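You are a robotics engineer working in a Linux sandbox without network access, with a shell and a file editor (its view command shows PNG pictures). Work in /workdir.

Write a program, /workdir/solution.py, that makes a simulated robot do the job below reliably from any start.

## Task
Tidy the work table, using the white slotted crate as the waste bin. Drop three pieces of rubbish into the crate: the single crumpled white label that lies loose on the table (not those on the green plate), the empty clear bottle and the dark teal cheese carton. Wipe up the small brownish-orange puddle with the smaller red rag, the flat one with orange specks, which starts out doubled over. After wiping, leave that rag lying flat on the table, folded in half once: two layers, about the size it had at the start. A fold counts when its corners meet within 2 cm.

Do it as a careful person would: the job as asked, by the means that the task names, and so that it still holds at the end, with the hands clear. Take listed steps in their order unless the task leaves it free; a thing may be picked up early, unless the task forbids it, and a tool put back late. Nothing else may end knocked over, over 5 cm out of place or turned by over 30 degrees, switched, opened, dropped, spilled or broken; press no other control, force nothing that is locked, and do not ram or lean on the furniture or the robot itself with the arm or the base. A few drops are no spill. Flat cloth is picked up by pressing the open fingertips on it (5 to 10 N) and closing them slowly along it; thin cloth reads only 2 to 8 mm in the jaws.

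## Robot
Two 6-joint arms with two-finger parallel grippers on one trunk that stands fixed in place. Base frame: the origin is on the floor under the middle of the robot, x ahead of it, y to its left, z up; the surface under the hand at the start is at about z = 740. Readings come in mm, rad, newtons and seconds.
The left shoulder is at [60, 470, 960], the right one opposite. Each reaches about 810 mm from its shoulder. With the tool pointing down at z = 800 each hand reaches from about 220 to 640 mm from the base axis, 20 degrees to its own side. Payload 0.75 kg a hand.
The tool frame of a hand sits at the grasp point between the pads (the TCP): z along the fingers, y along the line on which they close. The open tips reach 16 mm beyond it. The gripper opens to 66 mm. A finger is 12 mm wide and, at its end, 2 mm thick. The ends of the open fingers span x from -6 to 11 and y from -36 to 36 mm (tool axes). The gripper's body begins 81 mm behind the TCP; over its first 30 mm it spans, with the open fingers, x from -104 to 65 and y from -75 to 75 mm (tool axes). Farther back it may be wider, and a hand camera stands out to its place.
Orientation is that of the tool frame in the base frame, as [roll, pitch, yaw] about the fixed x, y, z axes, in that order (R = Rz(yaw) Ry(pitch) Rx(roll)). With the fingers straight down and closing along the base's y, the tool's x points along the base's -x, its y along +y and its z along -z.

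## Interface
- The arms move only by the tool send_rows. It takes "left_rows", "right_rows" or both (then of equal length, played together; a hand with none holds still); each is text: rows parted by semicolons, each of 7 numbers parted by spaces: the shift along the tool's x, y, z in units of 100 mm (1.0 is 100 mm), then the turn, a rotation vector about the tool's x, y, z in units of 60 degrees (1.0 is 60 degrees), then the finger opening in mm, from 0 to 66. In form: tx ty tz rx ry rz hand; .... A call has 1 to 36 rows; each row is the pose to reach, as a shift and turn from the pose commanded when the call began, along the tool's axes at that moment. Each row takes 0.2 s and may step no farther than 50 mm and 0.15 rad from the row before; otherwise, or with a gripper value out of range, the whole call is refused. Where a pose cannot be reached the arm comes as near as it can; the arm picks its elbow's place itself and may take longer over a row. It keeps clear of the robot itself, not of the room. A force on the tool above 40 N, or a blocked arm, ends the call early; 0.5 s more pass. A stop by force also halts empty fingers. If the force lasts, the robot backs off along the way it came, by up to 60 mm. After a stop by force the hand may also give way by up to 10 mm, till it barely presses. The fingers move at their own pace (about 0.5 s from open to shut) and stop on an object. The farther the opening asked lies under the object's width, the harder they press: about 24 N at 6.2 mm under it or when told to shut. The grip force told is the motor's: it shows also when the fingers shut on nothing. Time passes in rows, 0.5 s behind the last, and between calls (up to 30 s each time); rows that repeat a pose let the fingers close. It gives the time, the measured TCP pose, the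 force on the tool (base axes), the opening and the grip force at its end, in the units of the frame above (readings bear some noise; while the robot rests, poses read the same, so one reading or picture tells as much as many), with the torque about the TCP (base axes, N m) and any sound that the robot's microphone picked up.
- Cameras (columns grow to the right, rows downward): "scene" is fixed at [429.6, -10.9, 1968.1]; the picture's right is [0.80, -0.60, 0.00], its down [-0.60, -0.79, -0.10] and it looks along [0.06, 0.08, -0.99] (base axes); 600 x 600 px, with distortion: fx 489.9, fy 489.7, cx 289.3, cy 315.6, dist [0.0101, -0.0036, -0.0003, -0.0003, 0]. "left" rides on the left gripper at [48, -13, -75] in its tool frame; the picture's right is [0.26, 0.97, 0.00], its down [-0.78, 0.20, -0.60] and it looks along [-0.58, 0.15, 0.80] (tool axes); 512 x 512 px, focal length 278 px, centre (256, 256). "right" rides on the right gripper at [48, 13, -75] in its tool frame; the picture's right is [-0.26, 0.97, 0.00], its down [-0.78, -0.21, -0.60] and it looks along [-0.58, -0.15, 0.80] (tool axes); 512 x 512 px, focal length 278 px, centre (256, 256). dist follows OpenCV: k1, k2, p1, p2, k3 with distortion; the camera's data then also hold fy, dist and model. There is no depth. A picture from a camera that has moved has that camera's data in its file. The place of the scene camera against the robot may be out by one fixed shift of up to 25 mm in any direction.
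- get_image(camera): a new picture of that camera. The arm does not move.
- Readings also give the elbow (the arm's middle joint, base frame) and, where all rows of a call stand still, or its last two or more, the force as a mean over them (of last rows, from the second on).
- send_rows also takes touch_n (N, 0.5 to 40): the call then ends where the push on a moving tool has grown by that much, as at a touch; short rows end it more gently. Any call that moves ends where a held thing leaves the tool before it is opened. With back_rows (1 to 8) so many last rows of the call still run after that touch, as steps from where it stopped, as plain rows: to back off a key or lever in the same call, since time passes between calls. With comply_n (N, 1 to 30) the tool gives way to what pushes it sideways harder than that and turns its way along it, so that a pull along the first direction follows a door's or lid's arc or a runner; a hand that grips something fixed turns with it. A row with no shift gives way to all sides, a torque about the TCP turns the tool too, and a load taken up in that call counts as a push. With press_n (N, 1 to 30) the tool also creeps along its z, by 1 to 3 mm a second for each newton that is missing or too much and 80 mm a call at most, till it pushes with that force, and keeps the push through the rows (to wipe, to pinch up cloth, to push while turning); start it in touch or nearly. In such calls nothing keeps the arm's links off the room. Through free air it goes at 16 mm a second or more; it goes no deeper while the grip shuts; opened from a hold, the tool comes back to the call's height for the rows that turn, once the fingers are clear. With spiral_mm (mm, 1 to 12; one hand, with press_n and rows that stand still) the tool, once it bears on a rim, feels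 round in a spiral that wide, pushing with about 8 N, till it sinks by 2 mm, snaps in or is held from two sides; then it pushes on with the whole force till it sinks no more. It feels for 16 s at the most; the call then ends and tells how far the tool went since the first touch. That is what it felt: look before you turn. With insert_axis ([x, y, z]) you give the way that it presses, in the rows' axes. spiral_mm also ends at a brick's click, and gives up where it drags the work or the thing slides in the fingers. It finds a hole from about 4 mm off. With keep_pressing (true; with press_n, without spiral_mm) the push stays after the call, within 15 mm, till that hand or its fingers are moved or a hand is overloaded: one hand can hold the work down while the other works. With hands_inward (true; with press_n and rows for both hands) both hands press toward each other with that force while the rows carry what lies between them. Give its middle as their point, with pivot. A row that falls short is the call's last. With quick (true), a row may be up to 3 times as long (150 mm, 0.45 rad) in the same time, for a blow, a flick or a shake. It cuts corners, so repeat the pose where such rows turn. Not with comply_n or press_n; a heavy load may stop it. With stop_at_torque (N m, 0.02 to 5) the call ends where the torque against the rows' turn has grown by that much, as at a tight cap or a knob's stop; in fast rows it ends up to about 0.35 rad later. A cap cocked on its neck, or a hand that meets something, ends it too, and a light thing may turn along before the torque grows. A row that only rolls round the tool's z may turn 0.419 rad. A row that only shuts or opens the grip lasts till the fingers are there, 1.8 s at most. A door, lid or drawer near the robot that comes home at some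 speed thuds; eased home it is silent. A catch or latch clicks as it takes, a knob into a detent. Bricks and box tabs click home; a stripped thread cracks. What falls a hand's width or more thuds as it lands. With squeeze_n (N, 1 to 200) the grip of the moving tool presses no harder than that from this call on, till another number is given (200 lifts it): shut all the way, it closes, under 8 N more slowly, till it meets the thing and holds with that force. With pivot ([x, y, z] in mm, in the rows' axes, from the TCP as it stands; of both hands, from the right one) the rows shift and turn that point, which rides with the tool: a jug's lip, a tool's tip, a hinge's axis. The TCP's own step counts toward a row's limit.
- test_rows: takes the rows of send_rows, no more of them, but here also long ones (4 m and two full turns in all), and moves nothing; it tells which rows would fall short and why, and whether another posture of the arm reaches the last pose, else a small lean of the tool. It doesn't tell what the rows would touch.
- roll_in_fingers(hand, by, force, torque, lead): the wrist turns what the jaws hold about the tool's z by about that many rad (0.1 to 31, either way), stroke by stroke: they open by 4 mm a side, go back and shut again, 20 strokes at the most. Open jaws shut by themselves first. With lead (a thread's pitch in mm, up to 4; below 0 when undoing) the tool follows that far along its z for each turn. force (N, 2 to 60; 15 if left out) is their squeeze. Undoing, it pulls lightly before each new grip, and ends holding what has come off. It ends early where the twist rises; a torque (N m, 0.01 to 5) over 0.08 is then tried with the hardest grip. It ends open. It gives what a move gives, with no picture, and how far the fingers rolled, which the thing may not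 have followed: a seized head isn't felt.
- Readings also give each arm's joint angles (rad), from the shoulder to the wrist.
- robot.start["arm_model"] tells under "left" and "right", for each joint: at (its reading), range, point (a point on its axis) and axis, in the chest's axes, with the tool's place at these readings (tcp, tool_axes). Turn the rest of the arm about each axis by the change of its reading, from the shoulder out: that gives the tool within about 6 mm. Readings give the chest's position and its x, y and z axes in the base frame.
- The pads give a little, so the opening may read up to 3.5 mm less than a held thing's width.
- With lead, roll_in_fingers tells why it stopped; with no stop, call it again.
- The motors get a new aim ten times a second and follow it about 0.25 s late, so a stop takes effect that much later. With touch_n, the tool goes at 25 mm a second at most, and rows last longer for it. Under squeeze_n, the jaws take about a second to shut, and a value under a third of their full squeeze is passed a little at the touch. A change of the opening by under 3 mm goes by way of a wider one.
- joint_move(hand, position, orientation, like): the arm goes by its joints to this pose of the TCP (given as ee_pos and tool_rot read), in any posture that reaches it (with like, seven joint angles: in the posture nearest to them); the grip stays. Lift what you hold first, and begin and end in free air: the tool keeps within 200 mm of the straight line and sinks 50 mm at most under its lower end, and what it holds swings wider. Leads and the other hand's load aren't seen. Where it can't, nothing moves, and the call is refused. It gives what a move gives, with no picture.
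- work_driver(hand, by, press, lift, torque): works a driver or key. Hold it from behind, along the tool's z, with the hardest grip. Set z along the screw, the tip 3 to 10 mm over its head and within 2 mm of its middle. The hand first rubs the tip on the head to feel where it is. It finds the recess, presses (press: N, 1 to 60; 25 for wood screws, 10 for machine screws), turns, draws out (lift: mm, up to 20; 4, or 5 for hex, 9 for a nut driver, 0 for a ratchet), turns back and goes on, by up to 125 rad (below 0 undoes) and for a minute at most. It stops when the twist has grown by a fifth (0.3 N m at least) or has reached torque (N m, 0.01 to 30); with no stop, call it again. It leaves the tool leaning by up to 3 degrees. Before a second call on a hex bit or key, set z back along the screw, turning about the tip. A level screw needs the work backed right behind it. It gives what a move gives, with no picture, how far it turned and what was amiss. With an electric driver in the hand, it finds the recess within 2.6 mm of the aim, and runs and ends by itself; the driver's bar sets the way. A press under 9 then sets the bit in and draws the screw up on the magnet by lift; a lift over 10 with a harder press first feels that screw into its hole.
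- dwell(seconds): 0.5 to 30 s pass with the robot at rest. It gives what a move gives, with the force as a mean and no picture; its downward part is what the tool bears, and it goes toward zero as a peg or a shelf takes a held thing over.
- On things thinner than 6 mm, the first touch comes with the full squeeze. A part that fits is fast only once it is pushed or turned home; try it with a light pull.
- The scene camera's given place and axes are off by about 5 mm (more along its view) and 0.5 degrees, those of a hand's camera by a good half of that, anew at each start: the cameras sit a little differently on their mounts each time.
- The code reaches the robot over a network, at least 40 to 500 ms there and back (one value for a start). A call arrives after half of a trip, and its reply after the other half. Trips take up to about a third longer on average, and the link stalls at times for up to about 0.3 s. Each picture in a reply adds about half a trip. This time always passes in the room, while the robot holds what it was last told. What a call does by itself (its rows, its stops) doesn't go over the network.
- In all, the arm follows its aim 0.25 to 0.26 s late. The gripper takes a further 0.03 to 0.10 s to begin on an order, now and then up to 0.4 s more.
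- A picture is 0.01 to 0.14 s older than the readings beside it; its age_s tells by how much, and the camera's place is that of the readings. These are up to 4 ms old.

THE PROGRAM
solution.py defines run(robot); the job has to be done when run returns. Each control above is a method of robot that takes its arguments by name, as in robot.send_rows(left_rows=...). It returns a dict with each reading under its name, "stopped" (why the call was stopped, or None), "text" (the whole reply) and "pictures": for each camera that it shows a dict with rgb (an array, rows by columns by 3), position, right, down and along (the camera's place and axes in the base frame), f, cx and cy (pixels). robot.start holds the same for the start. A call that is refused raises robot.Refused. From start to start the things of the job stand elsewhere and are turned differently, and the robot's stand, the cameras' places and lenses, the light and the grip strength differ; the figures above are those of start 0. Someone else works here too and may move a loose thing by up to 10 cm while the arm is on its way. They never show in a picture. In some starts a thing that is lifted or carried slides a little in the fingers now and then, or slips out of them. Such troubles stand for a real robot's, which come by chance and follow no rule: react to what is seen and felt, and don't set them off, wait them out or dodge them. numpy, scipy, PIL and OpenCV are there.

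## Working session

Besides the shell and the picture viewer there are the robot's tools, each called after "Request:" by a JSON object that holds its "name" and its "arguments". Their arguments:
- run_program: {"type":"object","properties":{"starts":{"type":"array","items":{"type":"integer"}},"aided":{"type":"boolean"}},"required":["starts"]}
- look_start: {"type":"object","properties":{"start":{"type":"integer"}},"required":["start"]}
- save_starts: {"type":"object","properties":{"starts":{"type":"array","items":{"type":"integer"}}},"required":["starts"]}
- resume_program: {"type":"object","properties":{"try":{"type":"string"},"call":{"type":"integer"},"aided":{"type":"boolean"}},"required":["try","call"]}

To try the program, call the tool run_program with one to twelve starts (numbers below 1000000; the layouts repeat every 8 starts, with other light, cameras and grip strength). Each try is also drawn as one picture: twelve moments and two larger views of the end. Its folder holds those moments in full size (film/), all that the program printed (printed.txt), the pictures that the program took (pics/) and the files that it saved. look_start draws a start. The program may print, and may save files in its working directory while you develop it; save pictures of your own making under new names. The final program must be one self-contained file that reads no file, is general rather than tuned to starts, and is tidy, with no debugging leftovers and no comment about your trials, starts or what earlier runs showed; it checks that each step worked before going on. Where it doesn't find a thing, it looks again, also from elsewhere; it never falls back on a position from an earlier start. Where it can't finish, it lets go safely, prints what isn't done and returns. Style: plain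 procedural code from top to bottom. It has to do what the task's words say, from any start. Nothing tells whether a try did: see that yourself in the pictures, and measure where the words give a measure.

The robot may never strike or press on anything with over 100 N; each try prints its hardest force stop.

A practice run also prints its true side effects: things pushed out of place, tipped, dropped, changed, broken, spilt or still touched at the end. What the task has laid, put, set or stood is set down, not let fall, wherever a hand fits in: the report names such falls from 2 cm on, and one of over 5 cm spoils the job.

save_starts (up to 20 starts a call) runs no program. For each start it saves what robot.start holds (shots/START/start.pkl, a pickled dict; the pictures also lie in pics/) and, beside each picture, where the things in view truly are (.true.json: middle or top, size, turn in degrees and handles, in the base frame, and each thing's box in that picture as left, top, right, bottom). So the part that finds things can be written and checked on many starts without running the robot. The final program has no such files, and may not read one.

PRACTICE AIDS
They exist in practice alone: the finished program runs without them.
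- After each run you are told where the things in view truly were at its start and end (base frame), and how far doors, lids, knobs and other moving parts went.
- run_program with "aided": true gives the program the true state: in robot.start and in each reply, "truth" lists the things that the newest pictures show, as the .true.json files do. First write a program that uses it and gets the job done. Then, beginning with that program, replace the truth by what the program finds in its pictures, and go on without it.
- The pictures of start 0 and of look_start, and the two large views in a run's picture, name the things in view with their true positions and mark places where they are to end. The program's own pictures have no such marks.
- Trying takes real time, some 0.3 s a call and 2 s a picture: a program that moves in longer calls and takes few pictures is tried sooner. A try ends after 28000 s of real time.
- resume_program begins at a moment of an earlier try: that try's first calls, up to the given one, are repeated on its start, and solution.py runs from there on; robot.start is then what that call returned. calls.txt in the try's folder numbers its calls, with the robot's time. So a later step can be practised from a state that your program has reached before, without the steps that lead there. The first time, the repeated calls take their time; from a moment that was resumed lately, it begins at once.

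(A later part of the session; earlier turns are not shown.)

```bash
cd /workdir && cat p_things.py p_job.py
```

```text
# ---------------------------------------------------------------- crate and rubbish

def beyond(points, middle, angle, sides):
    """How far the points lie outside a rectangle; negative inside."""
    offset = np.asarray(points)[..., :2] - middle
    return np.maximum(abs(offset @ heading(angle)) - sides[0] / 2, abs(offset @ heading(angle + 90)) - sides[1] / 2)


def find_crate(view, middle, half):
    """The crate, by its rim: a thin rectangle that is a little bluer than all round it."""
    grid = plot(middle, np.add(half, 280), 3.0)
    colours = blur(from_above(view, grid, CRATE_TOP), 1)
    blue = (colours[..., 2] - colours[..., :2].mean(axis=-1)) / (colours.mean(axis=-1) + 0.1)
    blue = np.where(colours.min(axis=-1) > 0.3, blue, -0.05).clip(-0.05, 0.1)
    ridge = cv2.morphologyEx(np.float32(blue), cv2.MORPH_TOPHAT, disc(5)).clip(0, 0.025) / 0.025
    best = {'score': 0}
    for angle in np.arange(0, 180, 1.5):
        outside = beyond(plot(np.zeros(2), 300, 3.0), 0, angle, CRATE)
        rim, border = (outside > -14) & (outside < 0), (outside > 2) & (outside < 16)
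        score = cv2.filter2D(ridge, -1, np.float32(rim / rim.sum() - border / border.sum()),
                             borderType=cv2.BORDER_CONSTANT)
        if score.max() > best['score']:
            best = {'score': score.max(), 'middle': grid.reshape(-1, 2)[score.argmax()], 'angle': angle}
    return best if best['score'] > 0.16 else None


def find_hub(view, middle):
    """The yellowish boss in the middle of the crate's floor."""
    grid = plot(middle, 90, 1.0)
    colours = blur(from_above(view, grid, CRATE_FLOOR), 1.5)
    if not np.isfinite(colours).any():
        return None
    for patch in patches(tan(colours) > np.nanmedian(tan(colours)) + 0.06, grid):
        if 13 < patch['short'] and patch['long'] < 32 and bare(colours)[surround(patch, 1.0, 6, 20)].mean() > 0.6:
            return patch['middle']
    return None


def print_shade(colours):
    return tan(colours).clip(-0.2, 0.6)


def find_carton(view, middle, half):
    """Teal and orange boxes of the carton's size, on whichever face they lie; the best fit first."""
    step, grid = search_grid(middle, half)
    found = []
    for long, short, height in CARTON_FACES:
        colours = from_above(view, grid, TABLE + height)
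        red, green, blue = np.moveaxis(colours, -1, 0)
        teal = (np.minimum(green, blue) - red > 0.1 * green + 0.015) & (abs(blue - green) < 0.3 * green) & (green < 0.6)
        orange = (tan(colours) > 0.35) & (green > 0.42 * red) & (red > green) & (red > 0.45)
        table, flat = bare(colours), height < 40
        boxes = patches(grown(grown(grown(teal | orange, 4 / step), -9 / step), 5 / step), grid)
        if flat and view['camera'] == 'scene':      # from afar the glossy teal turns grey, but the stripe shows
            boxes += patches(grown(grown(orange, -2), 2), grid)
        for patch in (patch for patch in boxes if 0.55 < patch['long'] / long < 1.25 and patch['short'] < 85):
            misfit = abs(patch['long'] / long - 1) + abs(patch['short'] / short - 1)
            alone = table[surround(patch, step, 8, 40)].mean()
            if (flat and (misfit < 0.75 and teal[patch['mask']].mean() > 0.15 or view['camera'] == 'scene' and alone > 0.3)
                    or misfit < 0.25 and alone > 0.55):
                found.append(dict(patch, z=TABLE + height, sides=(long, short), misfit=misfit + 0.1 * (not flat)))
    return sorted(found, key=lambda patch: patch['misfit'])


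def black_patches(view, middle, half, z, radius):
    """Black things at height z that stand alone and are wider than twice the radius, in any light."""
    step, grid = search_grid(middle, half)
    colours = from_above(view, grid, z)
    for limit in (0.3, 0.42, 0.52):
        black = (colours.max(axis=-1) < limit) & (np.ptp(colours, axis=-1) < 0.09)
        for patch in patches(grown(grown(black, -radius / step), radius / step), grid):
            if patch['long'] < 75 and np.isfinite(colours[surround(patch, step, 0, 2)]).all():
                if black[surround(patch, step, 8, 30)].mean() < 0.1:
                    yield patch


def upright_caps(view, middle, half):
    """The caps of standing bottles. A slanting view adds a cap's side, on the near side of its top."""
    for patch in black_patches(view, middle, half, BOTTLE_TOP, 7):
        sight = np.r_[patch['middle'], BOTTLE_TOP] - stance(view)[0]
        away, beside = heading(bearing(sight)), heading(bearing(sight) + 90)
        along, across = patch['outline'] @ away, patch['outline'] @ beside
        size = np.ptp(across)
        if 26 < size < 42 and -7 < np.ptp(along) - size < 7 + 22 * length(sight[:2]) / abs(sight[2]):
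            top = (along.max() - size / 2) * away + (across.min() + size / 2) * beside
            yield dict(patch, middle=top, z=BOTTLE_TOP, lying=False)


def lying_caps(view, middle, half):
    """The caps of bottles that lie on the table, with the heading from the cap to the body."""
    for patch in black_patches(view, middle, half, BOTTLE_AXIS, 5):
        if 26 < patch['long'] < 42 and 13 < patch['short'] < 32:
            grid = plot(patch['middle'], 160, 1.5)
            shade = from_above(view, grid, BOTTLE_AXIS).mean(axis=-1)
            detail = np.nan_to_num(abs(blur(shade, 0.7) - blur(shade, 3))).clip(0, 0.03)
            angles = patch['angle'] + np.r_[60:121:3, 240:301:3]
            body = [detail[beyond(grid, patch['middle'] + 80 * heading(angle), angle, (120, 50)) < 0].mean()
                    for angle in angles]
            if max(body) > 0.008:
                yield dict(patch, angle=angles[np.argmax(body)], z=BOTTLE_AXIS, lying=True)


def find_bottle(view, middle, half):
    """Bottles that have no coloured drink in them, by their black caps."""
    found = []
    for cap in (*upright_caps(view, middle, half), *lying_caps(view, middle, half)):
        if cap['lying']:
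            body = from_above(view, plot(cap['middle'] + 80 * heading(cap['angle']), (60, 20), 4, cap['angle']), cap['z'])
        else:
            body = np.concatenate([from_above(view, plot(cap['middle'], 20, 3), TABLE + z) for z in (15, 50, 85, 110)])
        body = body[(body.max(axis=-1) > 0.45) | (np.ptp(body, axis=-1) > 0.12)]
        if len(body) > 30 and np.mean(np.ptp(body, axis=-1) > 0.17) < 0.3:
            found.append(cap)
    return found


def find_label(view, middle, half):
    """Scraps of printed paper that lie alone on the smooth table, whose white is a little pinker."""
    grid = plot(middle, half, 1.0)
    colours = blur(from_above(view, grid, TABLE + 3), 0.6)
    bright = colours.mean(axis=-1) + 0.05
    pale = grown((np.ptp(colours, axis=-1) < 0.13) & (blur(bright, 1) > 0.33), -3)
    if view['camera'] == 'scene' or not pale.any():
        return []
    shade = np.where(pale, np.log(bright), np.nan)
    detail = blur(abs(blur(shade, 0.7) - blur(shade, 2.5)), 2)
    green = (colours[..., 1] - (colours[..., 0] + colours[..., 2]) / 2) / bright
    plate = grid[grown(green > 0.25, -3) & (colours[..., 1] > 0.35)]
    green = np.where(pale, blur(green, 1.5), np.median(green[pale]))
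    green -= cv2.medianBlur(np.uint8(np.clip(128 + 2000 * green, 0, 255)), 91) / 2000 - 0.064
    found = []
    masks = pale & (green > 0.008) | (detail > 0.022), pale & (detail > 0.02)       # shadows are greenish too
    for patch in (patch for mask in masks for patch in patches(grown(grown(grown(mask, 2), -5), 3), grid)):
        inside = patch['mask']
        if not (150 < patch['area'] < 2400 and patch['long'] < 60 and patch['short'] > 11 and pale[inside].mean() > 0.9):
            continue
        ring = detail[surround(patch, 1.0, 7, 22) & np.isfinite(bright)]
        busy, quiet = np.nanmean(detail[inside]), np.sum(ring < 0.009) / (len(ring) + 400)
        alone = quiet > 0.45 and np.isfinite(bright[surround(patch, 1.0, 0, 4)]).all()
        on_plate = np.sum(np.linalg.norm(plate - patch['middle'], axis=1) < 125) > 100
        if busy > 0.008 and green[inside].mean() > 0.004 and alone and not on_plate:
            found.append(dict(patch, z=TABLE + 3, score=min(busy, 0.02) * quiet * np.sqrt(patch['area'])))
    return sorted(found, key=lambda patch: -patch['score'])


def label_shift(label, view):
    """How far the label's print is in a closer view from where it was seen; None if the place is bare."""
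    old, new = (np.log(from_above(source, plot(label['middle'], 56, 0.5), label['z']).mean(axis=-1) + 0.05)
                for source in (label['view'], view))
    old, new = (np.nan_to_num(blur(shade, 2.5) - blur(shade, 7)).clip(-0.06, 0.06) for shade in (old, new))
    _, score, _, where = cv2.minMaxLoc(cv2.matchTemplate(new, old[64:-64, 64:-64], cv2.TM_CCOEFF_NORMED))
    if score > 0.6:
        return 0.5 * np.array(where) - 32
    return np.zeros(2) if new[90:-90, 90:-90].std() > 0.5 * old[90:-90, 90:-90].std() else None


# ---------------------------------------------------------------- searching

def travel(hand, goal, grip=None):
    """Go to a pose through free air."""
    if goal is None:
        raise Trouble('the place is out of reach')
    if not any(swing(hand, goal, grip) for _ in range(3)):
        raise Trouble(f'the {hand} arm is held up')


def rest_pose(hand):
    side = 1 if hand == 'left' else -1
    return pose_at([310, 540 * side], 1020, 15 * side)


def park(hand):
    travel(hand, rest_pose(hand))


def watch(hand, xy, z, height, angle=None):
    """Look at a place from above, with a line of heading `angle` across the picture."""
    yaw = outward(hand, xy) if angle is None else across_picture(hand, xy, angle)
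    pose = watch_pose(hand, xy, z, height, yaw)
    if pose is None:
        pose = watch_pose(hand, xy, z, height, outward(hand, xy))
    travel(hand, pose, OPEN)
    return look(hand)


def wide_views(hand):
    """The scene camera's view with the arm out of the way, then the hand's views from across the table."""
    park(hand)
    yield look('scene')
    side = 1 if hand == 'left' else -1
    for x, y in ((300, 240), (300, -20), (420, -20), (420, 240), (540, 240), (520, 20), (220, 150), (380, 480)):
        yield watch(hand, np.array([x, y * side]), TABLE, 385, 90)


def off_crate(things):
    crate = KNOWN.get('crate')
    return [thing for thing in things if not crate or beyond(thing['middle'], crate['middle'], crate['angle'], CRATE) > 0]


def seek(hand, finder, hint=None):
    """Find a thing on the table and look at it from straight above; None if it is nowhere."""
    tried = []
    for view in itertools.chain([None] if hint else [], wide_views(hand)):
        for guess in [hint] if view is None else off_crate(finder(view, WORK_MIDDLE, WORK_HALF)):
            if any(length(guess['middle'] - spot) < 20 for spot in tried):
                continue
            for _ in range(3):
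                height = max(TABLE + 295 - guess['z'], 215)
                angle = guess['angle'] if guess['long'] > 65 else None
                if watch_pose(hand, guess['middle'], guess['z'], height, outward(hand, guess['middle'])) is None:
                    break
                close = watch(hand, guess['middle'], guess['z'], height, angle)
                found = off_crate(finder(close, guess['middle'], 130 + guess['long'] / 2))
                if not found:
                    break
                if length(found[0]['middle'] - guess['middle']) < 30:
                    return dict(found[0], view=close)
                guess = found[0]
            if view is not None:
                tried.append(guess['middle'])
    return None


def calibrate(hand, thing, grid, z, shade):
    """Learn the camera's mount and the hand's tilt from two views of a flat thing."""
    height = TABLE + 300 - thing['z'] if thing['z'] < TABLE + 10 else 250
    views = [watch(hand, thing['middle'] + offset * heading(thing['angle']), thing['z'], height, thing['angle'])
             for offset in (-55, 55)]
    find_fingertips(views[-1])
    return level(hand, views, grid, z, shade)


def locate_crate():
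    """Find the crate's rim, then make sure of its middle from close by."""
    for view in wide_views('left'):
        crate = find_crate(view, CRATE_AREA_MIDDLE, CRATE_AREA_HALF)
        if crate and watch_pose('left', crate['middle'], CRATE_FLOOR, 360, outward('left', crate['middle'])) is not None:
            hub = find_hub(watch('left', crate['middle'], CRATE_FLOOR, 360), crate['middle'])
            if hub is not None:
                KNOWN['crate'] = dict(crate, middle=hub, in_scene=crate if view['camera'] == 'scene' else None)
                return
    raise Trouble('the crate was not found')


def crate_has_moved():
    """Whether the scene camera shows the crate elsewhere than before; if so, follow it."""
    crate = KNOWN['crate']
    old = crate['in_scene']
    new = old and find_crate(look('scene'), old['middle'], 130)
    if not new or new['score'] < 0.6 * old['score']:
        return False
    shift = new['middle'] - old['middle']
    if length(shift) < 14 and abs(wrap(new['angle'] - old['angle'], 180)) < 5:
        return False
    crate.update(middle=crate['middle'] + shift, angle=new['angle'], in_scene=new)
    KNOWN['binned'] = [(spot + shift, top) for spot, top in KNOWN['binned']]
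    return True


# ---------------------------------------------------------------- room for the hand

def fence(middle, angle, sides, heights, margin):
    """Points round a rectangle at these heights: rows of x, y, z and the distance to keep."""
    corners = [middle + (a * sides[0] * heading(angle) + b * sides[1] * heading(angle + 90)) / 2
               for a, b in ((1, 1), (-1, 1), (-1, -1), (1, -1), (1, 1))]
    ring = np.concatenate([np.linspace(a, b, int(length(b - a) / 10) + 2) for a, b in zip(corners, corners[1:])])
    return np.concatenate([np.c_[ring, np.tile([z, margin], (len(ring), 1))] for z in heights])


def column(xy, top, margin):
    return np.array([[*xy, z, margin] for z in np.arange(top, TABLE, -15)])


def crate_walls(margin):
    crate = KNOWN['crate']
    rings = [(CRATE, CRATE_TOP)] + [(np.add(CRATE_INSIDE, 16 - depth / 9), CRATE_TOP - depth) for depth in range(0, 130, 15)]
    return np.concatenate([fence(crate['middle'], crate['angle'], sides, [z], margin) for sides, z in rings])


def obstacles(but):
    """What the hand has to keep clear of while it takes one thing."""
    parts = [np.array([[STAND_EDGE, y, z, 15] for y in range(-600, 600, 20) for z in (770, 800, 833)])]
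    if 'crate' in KNOWN:
        parts.append(crate_walls(20))
    carton, bottle = (KNOWN.get(name) if name != but else None for name in ('carton', 'bottle'))
    if carton:
        parts.append(fence(carton['middle'], carton['angle'], carton['sides'], np.arange(carton['z'], TABLE, -20), 7))
    if bottle and bottle['lying']:
        parts.append(fence(*lying_body(bottle), [TABLE + 20, TABLE + 45], 7))
    elif bottle:
        parts.append(np.r_[column(bottle['middle'], BOTTLE_TOP - 17, 35), column(bottle['middle'], BOTTLE_TOP - 55, 43)])
    return parts


def lying_body(bottle):
    return bottle['middle'] + 70 * heading(bottle['angle']), bottle['angle'], (158, 50)


def clearance(pose, opening, points, load=None):
    """The room that the gripper, and what it holds, has beyond the distance to keep from the points."""
    half = opening / 2
    boxes = [((-8, -half - 5, -10), (11, half + 5, TIP)), ((-22, -half - 24, -45), (18, half + 24, -10)),
             ((-40, -half - 42, -75), (27, half + 42, -45)), ((-104, -75, -111), (65, 75, -75)),
             ((-22, -24, -230), (20, 24, -111))]
    if load is not None:
        boxes.append((load.min(axis=0), load.max(axis=0)))
    low, high = np.array(boxes).transpose(1, 0, 2)[:, :, None]
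    local = (points[:, :3] - pose[:3, 3]) @ pose[:3, :3]
    return (np.maximum(low - local, local - high).max(axis=2) - points[:, 3]).min()


def best_grip(hand, name, point, depth, choices):
    """Of the choices (yaw, opening, cost), the most upright grip that is in reach and has room."""
    others = [points[np.linalg.norm(points[:, :2] - point[:2], axis=1) < 260] for points in obstacles(name)]
    options = [(cost + abs(lean) + 4 * abs(roll), yaw, opening, lean, roll) for yaw, opening, cost in choices
               for lean in range(-36, 37, 4) for roll in (0, -6, 6, -12, 12)]
    best = (np.inf, None, None)
    for cost, yaw, opening, lean, roll in sorted(options):
        if cost >= best[0]:
            break
        pose = pose_at(point, point[2], yaw, lean * heading(yaw) + roll * heading(yaw + 90))
        pose[:3, 3] -= depth * pose[:3, 2]
        short = [0] + [max(0, -clearance(pose, opening, points)) for points in others if len(points)]
        cost += 4 * sum(short)
        if max(short) < 12 and cost < best[0] and all(can_reach(hand, shifted(pose, z=up), 10) for up in (0, 100)):
            best = (cost, pose, opening)
    if best[1] is None:
        raise Trouble(f'there is no room to take the {name}')
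    return best[1:]


def raised(hand, pose, angle):
    """The pose with the whole arm swung up about the shoulder."""
    shoulder = STATE[hand]['shoulder']
    turn = turning(np.r_[angle * heading(outward(hand, pose[:2, 3]) - 90), 0])
    return make_pose(shoulder + turn @ (pose[:3, 3] - shoulder), turn @ pose[:3, :3])


def lowest(pose, load):
    return pose[2, 3] + (load @ pose[2, :3]).min()


def below(pose, load):
    return (pose[:3, 3] + pose[:3, :3] @ load.mean(axis=0))[:2]


def pose_in_crate(hand, load, drops):
    """A pose that holds the load low over the crate's floor, clear of the walls and of what lies there.

    Each of the drops is a height over the floor, the least room for it, and its cost.
    """
    crate = KNOWN['crate']
    points = np.concatenate([crate_walls(0)] + [column(spot, top - 30, 30) for spot, top in KNOWN['binned']])
    best = (-np.inf, None)
    for spot in plot(crate['middle'], np.divide(CRATE, 2) - 75, 16, crate['angle']).reshape(-1, 2):
        yaw = outward(hand, spot)
        leaning = [(lean, pose_at(spot, 0, yaw, lean * heading(yaw))) for lean in range(0, 55, 3)]
        for height, needed, cost in drops:
            poses = ((lean, shifted(pose, z=CRATE_FLOOR + height - lowest(pose, load))) for lean, pose in leaning)
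            lean, pose = next((option for option in poses if can_reach(hand, option[1], 3)), (0, None))
            if pose is not None:
                near = points[np.linalg.norm(points[:, :2] - (pose[:2, 3] - 90 * pose[:2, 2]), axis=1) < 230]
                room = min(clearance(raised(hand, pose, up), 50, near, load) for up in (0, 3, 6, 10)) if len(near) else 99
                apart = sum(min(length(below(pose, load) - other), 130) for other, _ in KNOWN['binned'])
                score = min(room, 30) + 2 * min(room, 8) + 0.35 * (apart - lean) - cost
                if room > needed and score > best[0]:
                    best = (score, pose)
    if best[1] is None:
        raise Trouble('the crate is out of reach')
    return best[1]


# ---------------------------------------------------------------- taking and binning

def holds(hand):
    return 0.15 < width(hand) < OPEN - 3


def go_above(hand, pose, height, grip=None):
    """Go to a place over the pose, passing above all that stands on the table."""
    over = shifted(pose, z=max(height, SAFE - pose[2, 3]))
    travel(hand, over if can_reach(hand, over, 0) else raised(hand, shifted(pose, z=40), 13), grip)


def go_clear(hand, load=None):
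    """Lift the hand, and its load, above all that stands on the table."""
    rise(hand, 25, step=12)
    pose = aim(hand)
    tips = np.array([[0, 0, TIP]]) if load is None else load
    while lowest(pose, tips) < SAFE - TIP:
        higher = shifted(pose, z=20)
        pose = higher if can_reach(hand, higher, 4) else raised(hand, pose, 2)
    return slide(hand, pose, step=25)


def shut(hand, force):
    """Close the fingertips slowly along what they press on."""
    for _ in range(4):
        if nudge(hand, grip=0, rows=8, hold=3, press_n=force):
            return
        STATE[hand]['grip'] = width(hand)
        press(hand, force)


def box_points(pose, middle, angle, sides, top):
    """The corners of a thing that stands on the table, in the axes of the hand that grips it."""
    corners = fence(middle, angle, sides, [TABLE, top], 0)[:, :3]
    return (corners - pose[:3, 3]) @ pose[:3, :3]


def take_label(hand, label):
    """Press the open fingertips down on either side of the label and pinch it up."""
    choices = []
    for yaw in label['angle'] + np.arange(0, 360, 15):
        span = np.ptp(label['outline'] @ heading(yaw + 90))
        choices.append((yaw, np.clip(span + 6, 40, 62), 0.6 * max(0, span - 42)))
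    pose, opening = best_grip(hand, 'label', np.r_[label['middle'], TABLE], TIP, choices)
    go_above(hand, pose, 120, OPEN)
    come_down(hand, pose, 55, 5)
    shift = label_shift(label, look(hand))
    if shift is None:
        return None
    nudge(hand, grip=opening, z=30)
    if not come_down(hand, shifted(pose, shift), 24, 2.5):
        return None
    press(hand, 6)
    if place(hand)[2] > pose[2, 3] + 14:
        return None
    shut(hand, 6)
    return np.array([[x, y, z] for x in (-12, 12) for y in (-10, 10) for z in (0, TIP)])


def take_bottle(hand, bottle):
    """Grip the bottle by its cap."""
    out = outward(hand, bottle['middle'])
    if bottle['lying']:
        point, hover = np.r_[bottle['middle'] + 2 * heading(bottle['angle']), BOTTLE_AXIS], 72
        choices = [(yaw, OPEN, abs(wrap(yaw - out)) / 20) for yaw in (bottle['angle'], bottle['angle'] + 180)]
    else:
        point, hover = np.r_[bottle['middle'], BOTTLE_TOP - 12], 62
        choices = [(out + turn, OPEN, abs(turn) / 10) for turn in range(-90, 91, 30)]
    pose, _ = best_grip(hand, 'bottle', point, 0, choices)
    go_above(hand, pose, 110, OPEN)
    come_down(hand, pose, hover, 5)
    caps = (lying_caps if bottle['lying'] else upright_caps)(look(hand), bottle['middle'], 90)
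    shifts = [cap['middle'] - bottle['middle'] for cap in caps if length(cap['middle'] - bottle['middle']) < 25]
    if not shifts:
        return None
    shift = np.median(shifts, axis=0)
    pose = shifted(pose, shift)
    if not (come_down(hand, pose, hover - 30, 3) and lower(hand, pose)):
        return None
    nudge(hand, grip=0, rows=5, hold=3)
    gripped = shifted(measured(hand), -shift)
    if bottle['lying']:     # it may swing down in the fingers
        return np.r_[box_points(gripped, *lying_body(bottle), TABLE + 48), [[0, 0, 150]]]
    return box_points(gripped, bottle['middle'], out, (50, 50), BOTTLE_TOP)


def take_carton(hand, carton):
    """Grip the carton across its width."""
    out, depth = outward(hand, carton['middle']), min(carton['z'] - TABLE - 9, 36)
    choices = [(yaw, OPEN, abs(wrap(yaw - out)) / 20) for yaw in (carton['angle'], carton['angle'] + 180)]
    pose, _ = best_grip(hand, 'carton', np.r_[carton['middle'], carton['z'] - depth], TIP, choices)
    go_above(hand, pose, 140, OPEN)
    come_down(hand, pose, depth + 32, 4)
    shift = drift(carton['view'], look(hand), carton['middle'], carton['z'], print_shade)
    if shift is None:
        return None
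    pose = shifted(pose, shift)
    if not (come_down(hand, pose, depth + 16, 1.5) and lower(hand, pose)):
        return None
    nudge(hand, grip=0, rows=4, hold=3)
    return box_points(measured(hand), carton['middle'] + shift, carton['angle'], carton['sides'], carton['z'])


def lower(hand, pose):
    """Go straight down to the pose's height. False if the fingers land on something."""
    for _ in range(3):
        miss = pose[2, 3] - place(hand)[2]
        if miss > -4:
            return True
        if not nudge(hand, z=miss, step=10) or aim(hand)[2, 3] < place(hand)[2] - 26:
            break
    return place(hand)[2] < pose[2, 3] + 7


def put_in_crate(hand, name, load):
    """Carry the load over the crate, lower it and let go. False if it is lost on the way.

    Crushed paper springs away when it falls, and may be too thin to feel: it is always laid on the floor.
    """
    paper = name == 'label'
    drops = (((0, -14, 0), (20, -5, 30), (160, 5, 90)) if paper else
             ((25, 20, 0), (60, 18, 4), (100, 14, 9), (165, 8, 17)))
    for tries_left in (2, 1, 0):
        if not (paper or holds(hand)):
            return False
        pose = pose_in_crate(hand, load, drops)
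        path = [shifted(pose, z=16 if paper else 0)]
        while lowest(path[0], load) < SAFE - TIP:
            path.insert(0, raised(hand, path[0], 1.5))
        travel(hand, path[0])
        if tries_left and (crate_has_moved() or not (paper or holds(hand))):
            continue
        if play(hand, path) or not tries_left or place(hand)[2] < path[-1][2, 3] + 40:
            break
        slide(hand, path[0], step=20)
    arrived = holds(hand)
    if paper:
        press(hand, 3)
    STATE[hand]['grip'] = min(width(hand), 56)
    nudge(hand, grip=30 if paper else OPEN, rows=8, hold=1)
    nudge(hand, grip=48 if paper else OPEN, rows=3)
    KNOWN['binned'].append((below(pose, load), BOTTLE_TOP + 6 if name == 'bottle' else TABLE + 45))
    for _ in range(2):
        slide(hand, path[max(0, len(path) - 2)], step=10)
        if play(hand, path[::-1]):
            break
    return arrived


def shows_in_crate(hand, finder):
    crate = KNOWN['crate']
    things = finder(watch(hand, crate['middle'], CRATE_FLOOR, 360), crate['middle'], 270)
    return len(things) > len(off_crate(things))


def bin_rubbish(name, finder, take):
    """Take one piece of rubbish to the crate; if it is missed or lost, look for it again."""
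    hand = 'left'
    if 'crate' not in KNOWN:
        locate_crate()
    for _ in range(7):
        thing = KNOWN[name] = seek(hand, finder, KNOWN.get(name))
        if thing is None:
            raise Trouble(f'the {name} was not found')
        load = take(hand, thing)
        if load is None or not holds(hand):
            nudge(hand, grip=max(STATE[hand]['grip'], 40), rows=8)
            go_clear(hand)
            continue
        go_clear(hand, load)
        carried = put_in_crate(hand, name, load)
        if shows_in_crate(hand, finder) or carried:
            KNOWN[name] = None
            return
    raise Trouble(f'the {name} could not be carried to the crate')


def survey():
    """Set up the left hand's camera, and find the crate and the things round the label."""
    park('right')
    carton = seek('left', find_carton)
    if carton:
        grid = plot(carton['middle'], np.divide(carton['sides'], 2) + 10, 0.5, carton['angle'])
        calibrate('left', carton, grid, carton['z'], print_shade)
    KNOWN['carton'] = seek('left', find_carton, carton)
    locate_crate()
    KNOWN['bottle'] = seek('left', find_bottle)
```

```bash
cd /workdir && cat dbg.py x.py; echo ------; cat off.py; echo -----; cat fp.py; echo ----; cat pv.py; echo ----; cat lg.py; echo ---; ls runs
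```

```text
import pickle, time as _t
np.set_printoptions(suppress=True,precision=1,linewidth=200)
LOG=[]; TR={}; NOTE=[]
class Spy:
    def __init__(s,r): s.r=r; s.start=r.start; s.Refused=r.Refused; s.note(r.start,'start',{})
    def note(s,r,n,k):
        TR.update({t['name']:t for t in r.get('truth',[])})
        LOG.append(dict(r,call=n,args=k,arms={h:{q:np.copy(STATE[h][q]) for q in('aim','twist','mount','lag')} for h in('left','right') if h in STATE and 'aim' in STATE[h]}))
        if r.get('stopped') or 'out of reach' in r.get('text',''): NOTE.append('  ! %d %s'%(len(LOG)-1,str(r.get('stopped') or 'out of reach')[:90]))
    def __getattr__(s,n):
        def f(**k):
            r=getattr(s.r,n)(**k); s.note(r,n,k); return r
        return f
def _brief(x):
    if isinstance(x,dict) and 'over' in x: return 'seen %s'%np.linalg.norm(x['over']-x['under'],axis=1).round()
    if isinstance(x,dict): return '{%s}'%' '.join('%s=%s'%(k,np.round(x[k],1)) for k in('middle','long','short','angle','z') if k in x)
    if isinstance(x,np.ndarray): return ('P%s z%s'%(x[:3,3].round(),(x[:3,2]*100).round()) if x.shape==(4,4) else str(x.round(1)) if x.size<5 else 'arr')
    if isinstance(x,tuple): return ' '.join(map(_brief,x))
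    return getattr(x,'__name__',str(x))[:20]
def _true(n):
    t=TR.get(n); return '' if t is None else str(np.array(t['centre']).astype(int))
def _gaps():
    t=TR.get('small rag')
    if not t: return ''
    C=np.array(t['own_corners']); u=heading(bearing(C[3]-C[0])+11); F=np.array([u,[u[1],-u[0]]]).T
    return 'TRUE %s = %s top %d open %s'%(((C[[1,2]]-C[[0,3]])[:,:2]@F).ravel().round(),np.linalg.norm(C[[1,2]]-C[[0,3]],axis=1).round(),t['top_z'],t['lies_open'])
def _trace(name,extra=lambda a:''):
    f=globals()[name]
    def g(*a,**k):
        r=f(*a,**k); NOTE.append('%d t%.0f %s(%s) -> %s %s'%(len(LOG)-1,STATE['reply']['t'],name,' '.join(_brief(x) for x in a[:2] if not isinstance(x,(dict,np.ndarray))),_brief(r),extra(a))); return r
    g.__name__=name; globals()[name]=g
_N={'find_label':'crumpled label','find_bottle':'empty bottle','find_carton':'cheese carton','find_rag':'small rag','label':'crumpled label','bottle':'empty bottle','carton':'cheese carton'}
_trace('seek',lambda a:_true(_N.get(a[1].__name__)))
_trace('calibrate',lambda a:'%s %s'%(Rotation.from_matrix(STATE[a[0]]['twist']).as_rotvec(degrees=True),STATE[a[0]]['mount']))
_trace('locate_crate',lambda a:_brief(KNOWN['crate'])+_true('slotted crate'))
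for _n in('best_grip','label_shift','drift','pose_in_crate','crate_has_moved','shows_in_crate','land','still_wet'): _trace(_n)
for _n in('take_label','take_bottle','take_carton','lower','shut'): _trace(_n,lambda a:'at %s w %s g %s'%(place(a[0]),width(a[0]),STATE['reply'][a[0]+'_grip_force']))
_trace('put_in_crate',lambda a:_true(_N[a[1]]))
for _n in('fold_marks','marks_now','pull_upper_layer'): _trace(_n,lambda a:_gaps())
_run=run
def run(robot):
    try: _run(Spy(robot))
    finally:
        pickle.dump(LOG,open('log.pkl','wb')); open('note.txt','w').write('\n'.join(NOTE)+'\n'); print(_gaps(),'calls',len(LOG),'cpu',int(_t.process_time()))


# recovery experiment: the first carry of each thing ends with a drop on the table
_put=put_in_crate; DROPPED=set()
def put_in_crate(hand,name,load):
    if name not in DROPPED:
        DROPPED.add(name)
        if name=='label':
            p=place(hand); slide(hand,shifted(aim(hand),[0,8],800-p[2])); press(hand,3); nudge(hand,grip=40,rows=8); go_clear(hand); nudge(hand,grip=0,rows=3); return False
        travel(hand,shifted(pose_at([420,place(hand)[1]+60],place(hand)[2]-40,outward(hand,place(hand)[:2]),(14,0) if name=='bottle' else (0,28))))
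        nudge(hand,grip=OPEN,rows=2,hold=5); nudge(hand,grip=0,rows=3); NOTE.append('dropped '+name); return False
    return _put(hand,name,load)
def wipe_puddle(): pass
def fold_rag(): pass
------
# offline harness: exec the program parts, replay logged pictures
import pickle,glob,sys,json,numpy as np,cv2
src=''.join(open(f).read() for f in ['p_motion.py','p_vision.py']+[f for f in ['p_things.py','p_job.py','p_rag.py'] if glob.glob(f)])
exec(src)
np.set_printoptions(suppress=True,precision=1,linewidth=200)
class Fake:
    def __init__(s,start): s.start=start; s.now=start
    def get_image(s,camera): return s.now
def views(run,cam=None):
    "yield (index, view, truth) of a logged run; the reading is the last before the picture"
    L=pickle.load(open(run+'/log.pkl','rb')); f=Fake(L[0]); begin(f); T={}
    for i,r in enumerate(L):
        T.update({t['name']:t for t in r.get('truth',[])})
        if 'left_ee_pos' in r: STATE['reply']=r
        for c in r.get('pictures',{}):
            if cam in (None,c): f.now=r; yield i,look(c),dict(T)
def shot(s):
    d=pickle.load(open(f'shots/{s}/start.pkl','rb')); begin(Fake(d))
    T={t['name']:t for c in ('scene','left','right') for t in json.load(open(f'shots/{s}/pics/000_{c}.true.json'))['things']}
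    return {c:look(c) for c in ('scene','left','right')},T
def img(c,g=215): 
    c=np.nan_to_num(c); c=np.dstack([c]*3) if c.ndim==2 else c
    return np.ascontiguousarray(np.clip(c*g,0,255).astype(np.uint8)[...,::-1])
def sheet(ims,cols,f='v/a.png',scale=1):
    h=max(i.shape[0] for i in ims); w=max(i.shape[1] for i in ims)
    ims=[cv2.copyMakeBorder(i,0,h-i.shape[0]+2,0,w-i.shape[1]+2,0) for i in ims]
    while len(ims)%cols: ims.append(np.zeros_like(ims[0]))
    o=np.vstack([np.hstack(ims[i:i+cols]) for i in range(0,len(ims),cols)])
    cv2.imwrite(f,cv2.resize(o,None,fx=scale,fy=scale,interpolation=cv2.INTER_AREA) if scale!=1 else o)
def tag(im,t): cv2.putText(im,str(t),(3,14),0,.5,(0,0,0),3); cv2.putText(im,str(t),(3,14),0,.5,(0,255,255),1); return im
def cell(grid,p): 
    a=np.array([grid[0,1]-grid[0,0],grid[1,0]-grid[0,0]]).T
    return (np.linalg.solve(a,(np.asarray(p,float).reshape(-1,2)-grid[0,0]).T).T).round().astype(np.int32)
def replay(run,cam=None):
    "like views, with the calibration that the program had at the time"
    L=pickle.load(open(run+'/log.pkl','rb')); f=Fake(L[0]); begin(f); T={}
    for i,r in enumerate(L):
        T.update({t['name']:t for t in r.get('truth',[])})
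        if 'left_ee_pos' in r: STATE['reply']=r
        for h,a in r.get('arms',{}).items(): STATE[h].update({k:np.copy(x) for k,x in a.items()})
        if i:
            for c in r.get('pictures',{}):
                f.now=r; v=look(c); v['whole']=np.float32(r['pictures'][c]['rgb'])/STATE['white'][c]
                if cam in (None,c): yield i,v,dict(T)
def cached():
    shot(0)
    for tg,v,T,arm in pickle.load(open('cache.pkl','rb')):
        if arm: STATE[v['camera']].update(arm)
        yield tg,dict(v,colours=np.float32(v['colours'])),T
-----
# usage: fp.py run... -> per pinch: where it was (rag frame), hand motion, and the motion of the 4 corners
import pickle,sys,numpy as np
np.set_printoptions(suppress=True,precision=0,linewidth=200)
for run in sys.argv[1:]:
    L=pickle.load(open(run+'/log.pkl','rb')); C=None; S=[]
    for i,r in enumerate(L):
        for t in r.get('truth',[]):
            if t['name']=='small rag': C=np.array(t['own_corners']); top=t['top_z']
        S.append((C,top if C is not None else 0))
    for i,r in enumerate(L):
        a=r['args']
        if 'press_n' in a and 'right_rows' in a and float(a['right_rows'].split()[-1])==0 and float(a['right_rows'].split(';')[0].split()[-1])>5:
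            j=i
            while j+1<len(L) and float(L[j+1]['args'].get('right_rows','1').split()[-1])==0: j+=1
            C0=S[i-1][0]; d=(C0[3]-C0[0])[:2]; an=np.arctan2(d[1],d[0])+np.radians(11); u=np.array([np.cos(an),np.sin(an)]); F=np.array([u,[u[1],-u[0]]]).T
            P=lambda k:np.array(L[k]['right_ee_pos'])
            print(run[5:],i,'at',(P(i)-C0[0])[:2]@F+[10,55],'w',r['right_grip_width'],'path',' '.join('%d,%d,%d'%(*((P(k)-P(i))[:2]@F).round(),round((P(k)-P(i))[2])) for k in range(i+2,j+1)))
            for k,n in ((i,'shut'),(j,'pull'),(min(j+4,len(L)-1),'free')): print('    ',n,((S[k][0]-C0)[:,:2]@F).ravel(),'z',S[k][0][:,2]-740,'top',S[k][1])
----
# usage: pv.py run... -> picture before the first pinch of each run, fingertips marked
from off import *
ims=[]
for run in sys.argv[1:]:
    L=pickle.load(open(run+'/log.pkl','rb'))
    I=[i for i,r in enumerate(L) if 'press_n' in r['args'] and 'right_rows' in r['args'] and float(r['args']['right_rows'].split()[-1])==0 and float(r['args']['right_rows'].split(';')[0].split()[-1])>5][0]
    for i,v,T in replay(run,'right'):
        if i==I-1: break
    P=measured('right'); tips=P[:3,3]+TIP*P[:3,2]; d=P[:3,1]*(1 if P[1,1]<0 else -1)
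    R2=STATE['right']['twist']@Rotation.from_euler('xyz',L[I]['right_tool_rot']).as_matrix(); d2=R2[:,1]*(1 if R2[1,1]<0 else -1)
    g=plot(tips[:2],(38,34),.3,bearing(d)+90); C=from_above(dict(v,colours=v['whole']),g,743); R=C[...,0]; med=np.nanmedian(R[redness(C)>.4]); im=img(np.dstack([(R/med-.35)/1.1]*3),255); im[~(redness(C)>.25)]=(120,60,0)
    for s in(-1,1): cv2.polylines(im,[cell(g,[tips[:2]+s*10.5*d[:2]+a*P[:2,0] for a in(-6,6)])],False,(0,255,0))
    w=dict(v,colours=v['whole']); o=d[:2]/length(d[:2]); e=edge_beyond_finger('right',w,o); E=flap_edge(w,plot(tips[:2],(34,17),.25,bearing(o)+90))
    for p in cell(g,E[::6]): cv2.circle(im,tuple(p),1,(0,0,255),-1)
    cv2.putText(im,'inset %.1f'%(e or -99),(3,215),0,.5,(0,200,255),2)
    ims.append(tag(im,'%s w%.1f g%d'%(run[5:].replace('_start',':'),L[I]['right_grip_width'],L[I]['right_grip_force'])))
    print(run[5:],'roll %.1f -> %.1f pitch %.1f'%(np.degrees(d[2]),np.degrees(d2[2]),np.degrees(P[2,0])),'z %.1f'%(tips[2]-740),'Fz',L[I-2]['right_contact_force'][2],L[I]['right_contact_force'][2],'w',L[I]['right_grip_width'],'move',((np.array(L[I]['right_ee_pos'])-P[:3,3])@np.array([d,P[:3,0],[0,0,1]]).T))
sheet(ims,5)
----
# usage: lg.py run a b [hand] -> compact log lines
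import pickle,sys,numpy as np
np.set_printoptions(suppress=True,precision=1,linewidth=200)
L=pickle.load(open(sys.argv[1]+'/log.pkl','rb')); h=sys.argv[4] if len(sys.argv)>4 else 'right'
for i in range(int(sys.argv[2]),min(len(L),int(sys.argv[3])+1)):
    r=L[i]
    if h+'_ee_pos' not in r or r['call']=='get_image': print(i,r['call']); continue
    a={k:v for k,v in r['args'].items() if 'rows' not in k and k!='insert_axis'}; n=r['args'].get(h+'_rows','').count(';')+1
    print(i,'t%.1f n%d'%(r['t'],n),a or '',np.array(r[h+'_ee_pos']),np.degrees(r[h+'_tool_rot']),'F',np.array(r[h+'_contact_force']).round(),'w',r[h+'_grip_width'],'g',r[h+'_grip_force'],r['stopped'] or '')
---
002_start0
003_start0
004_start0
004_start16
004_start8
005_start0
006_start0
007_start0
007_start3
007_start8
008_start0
008_start11
008_start3
008_start8
009_start0
010_start0
010_start3
010_start8
010_start9
011_start0
011_start11
011_start12
011_start13
011_start3
011_start4
011_start5
011_start8
012_start0
013_start0
014_start0
014_start3
014_start4
014_start8
015_start0
015_start8
016_start0
016_start1
016_start3
016_start8
017_start0
017_start1
017_start3
017_start5
018_start0
018_start3
018_start5
018_start8
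019_start0
019_start1
019_start3
019_start5
020_start1
020_start8
021_start0
021_start1
021_start3
021_start4
022_start4
022_start5
022_start6
022_start7
023_start18
023_start20
023_start21
023_start24
```

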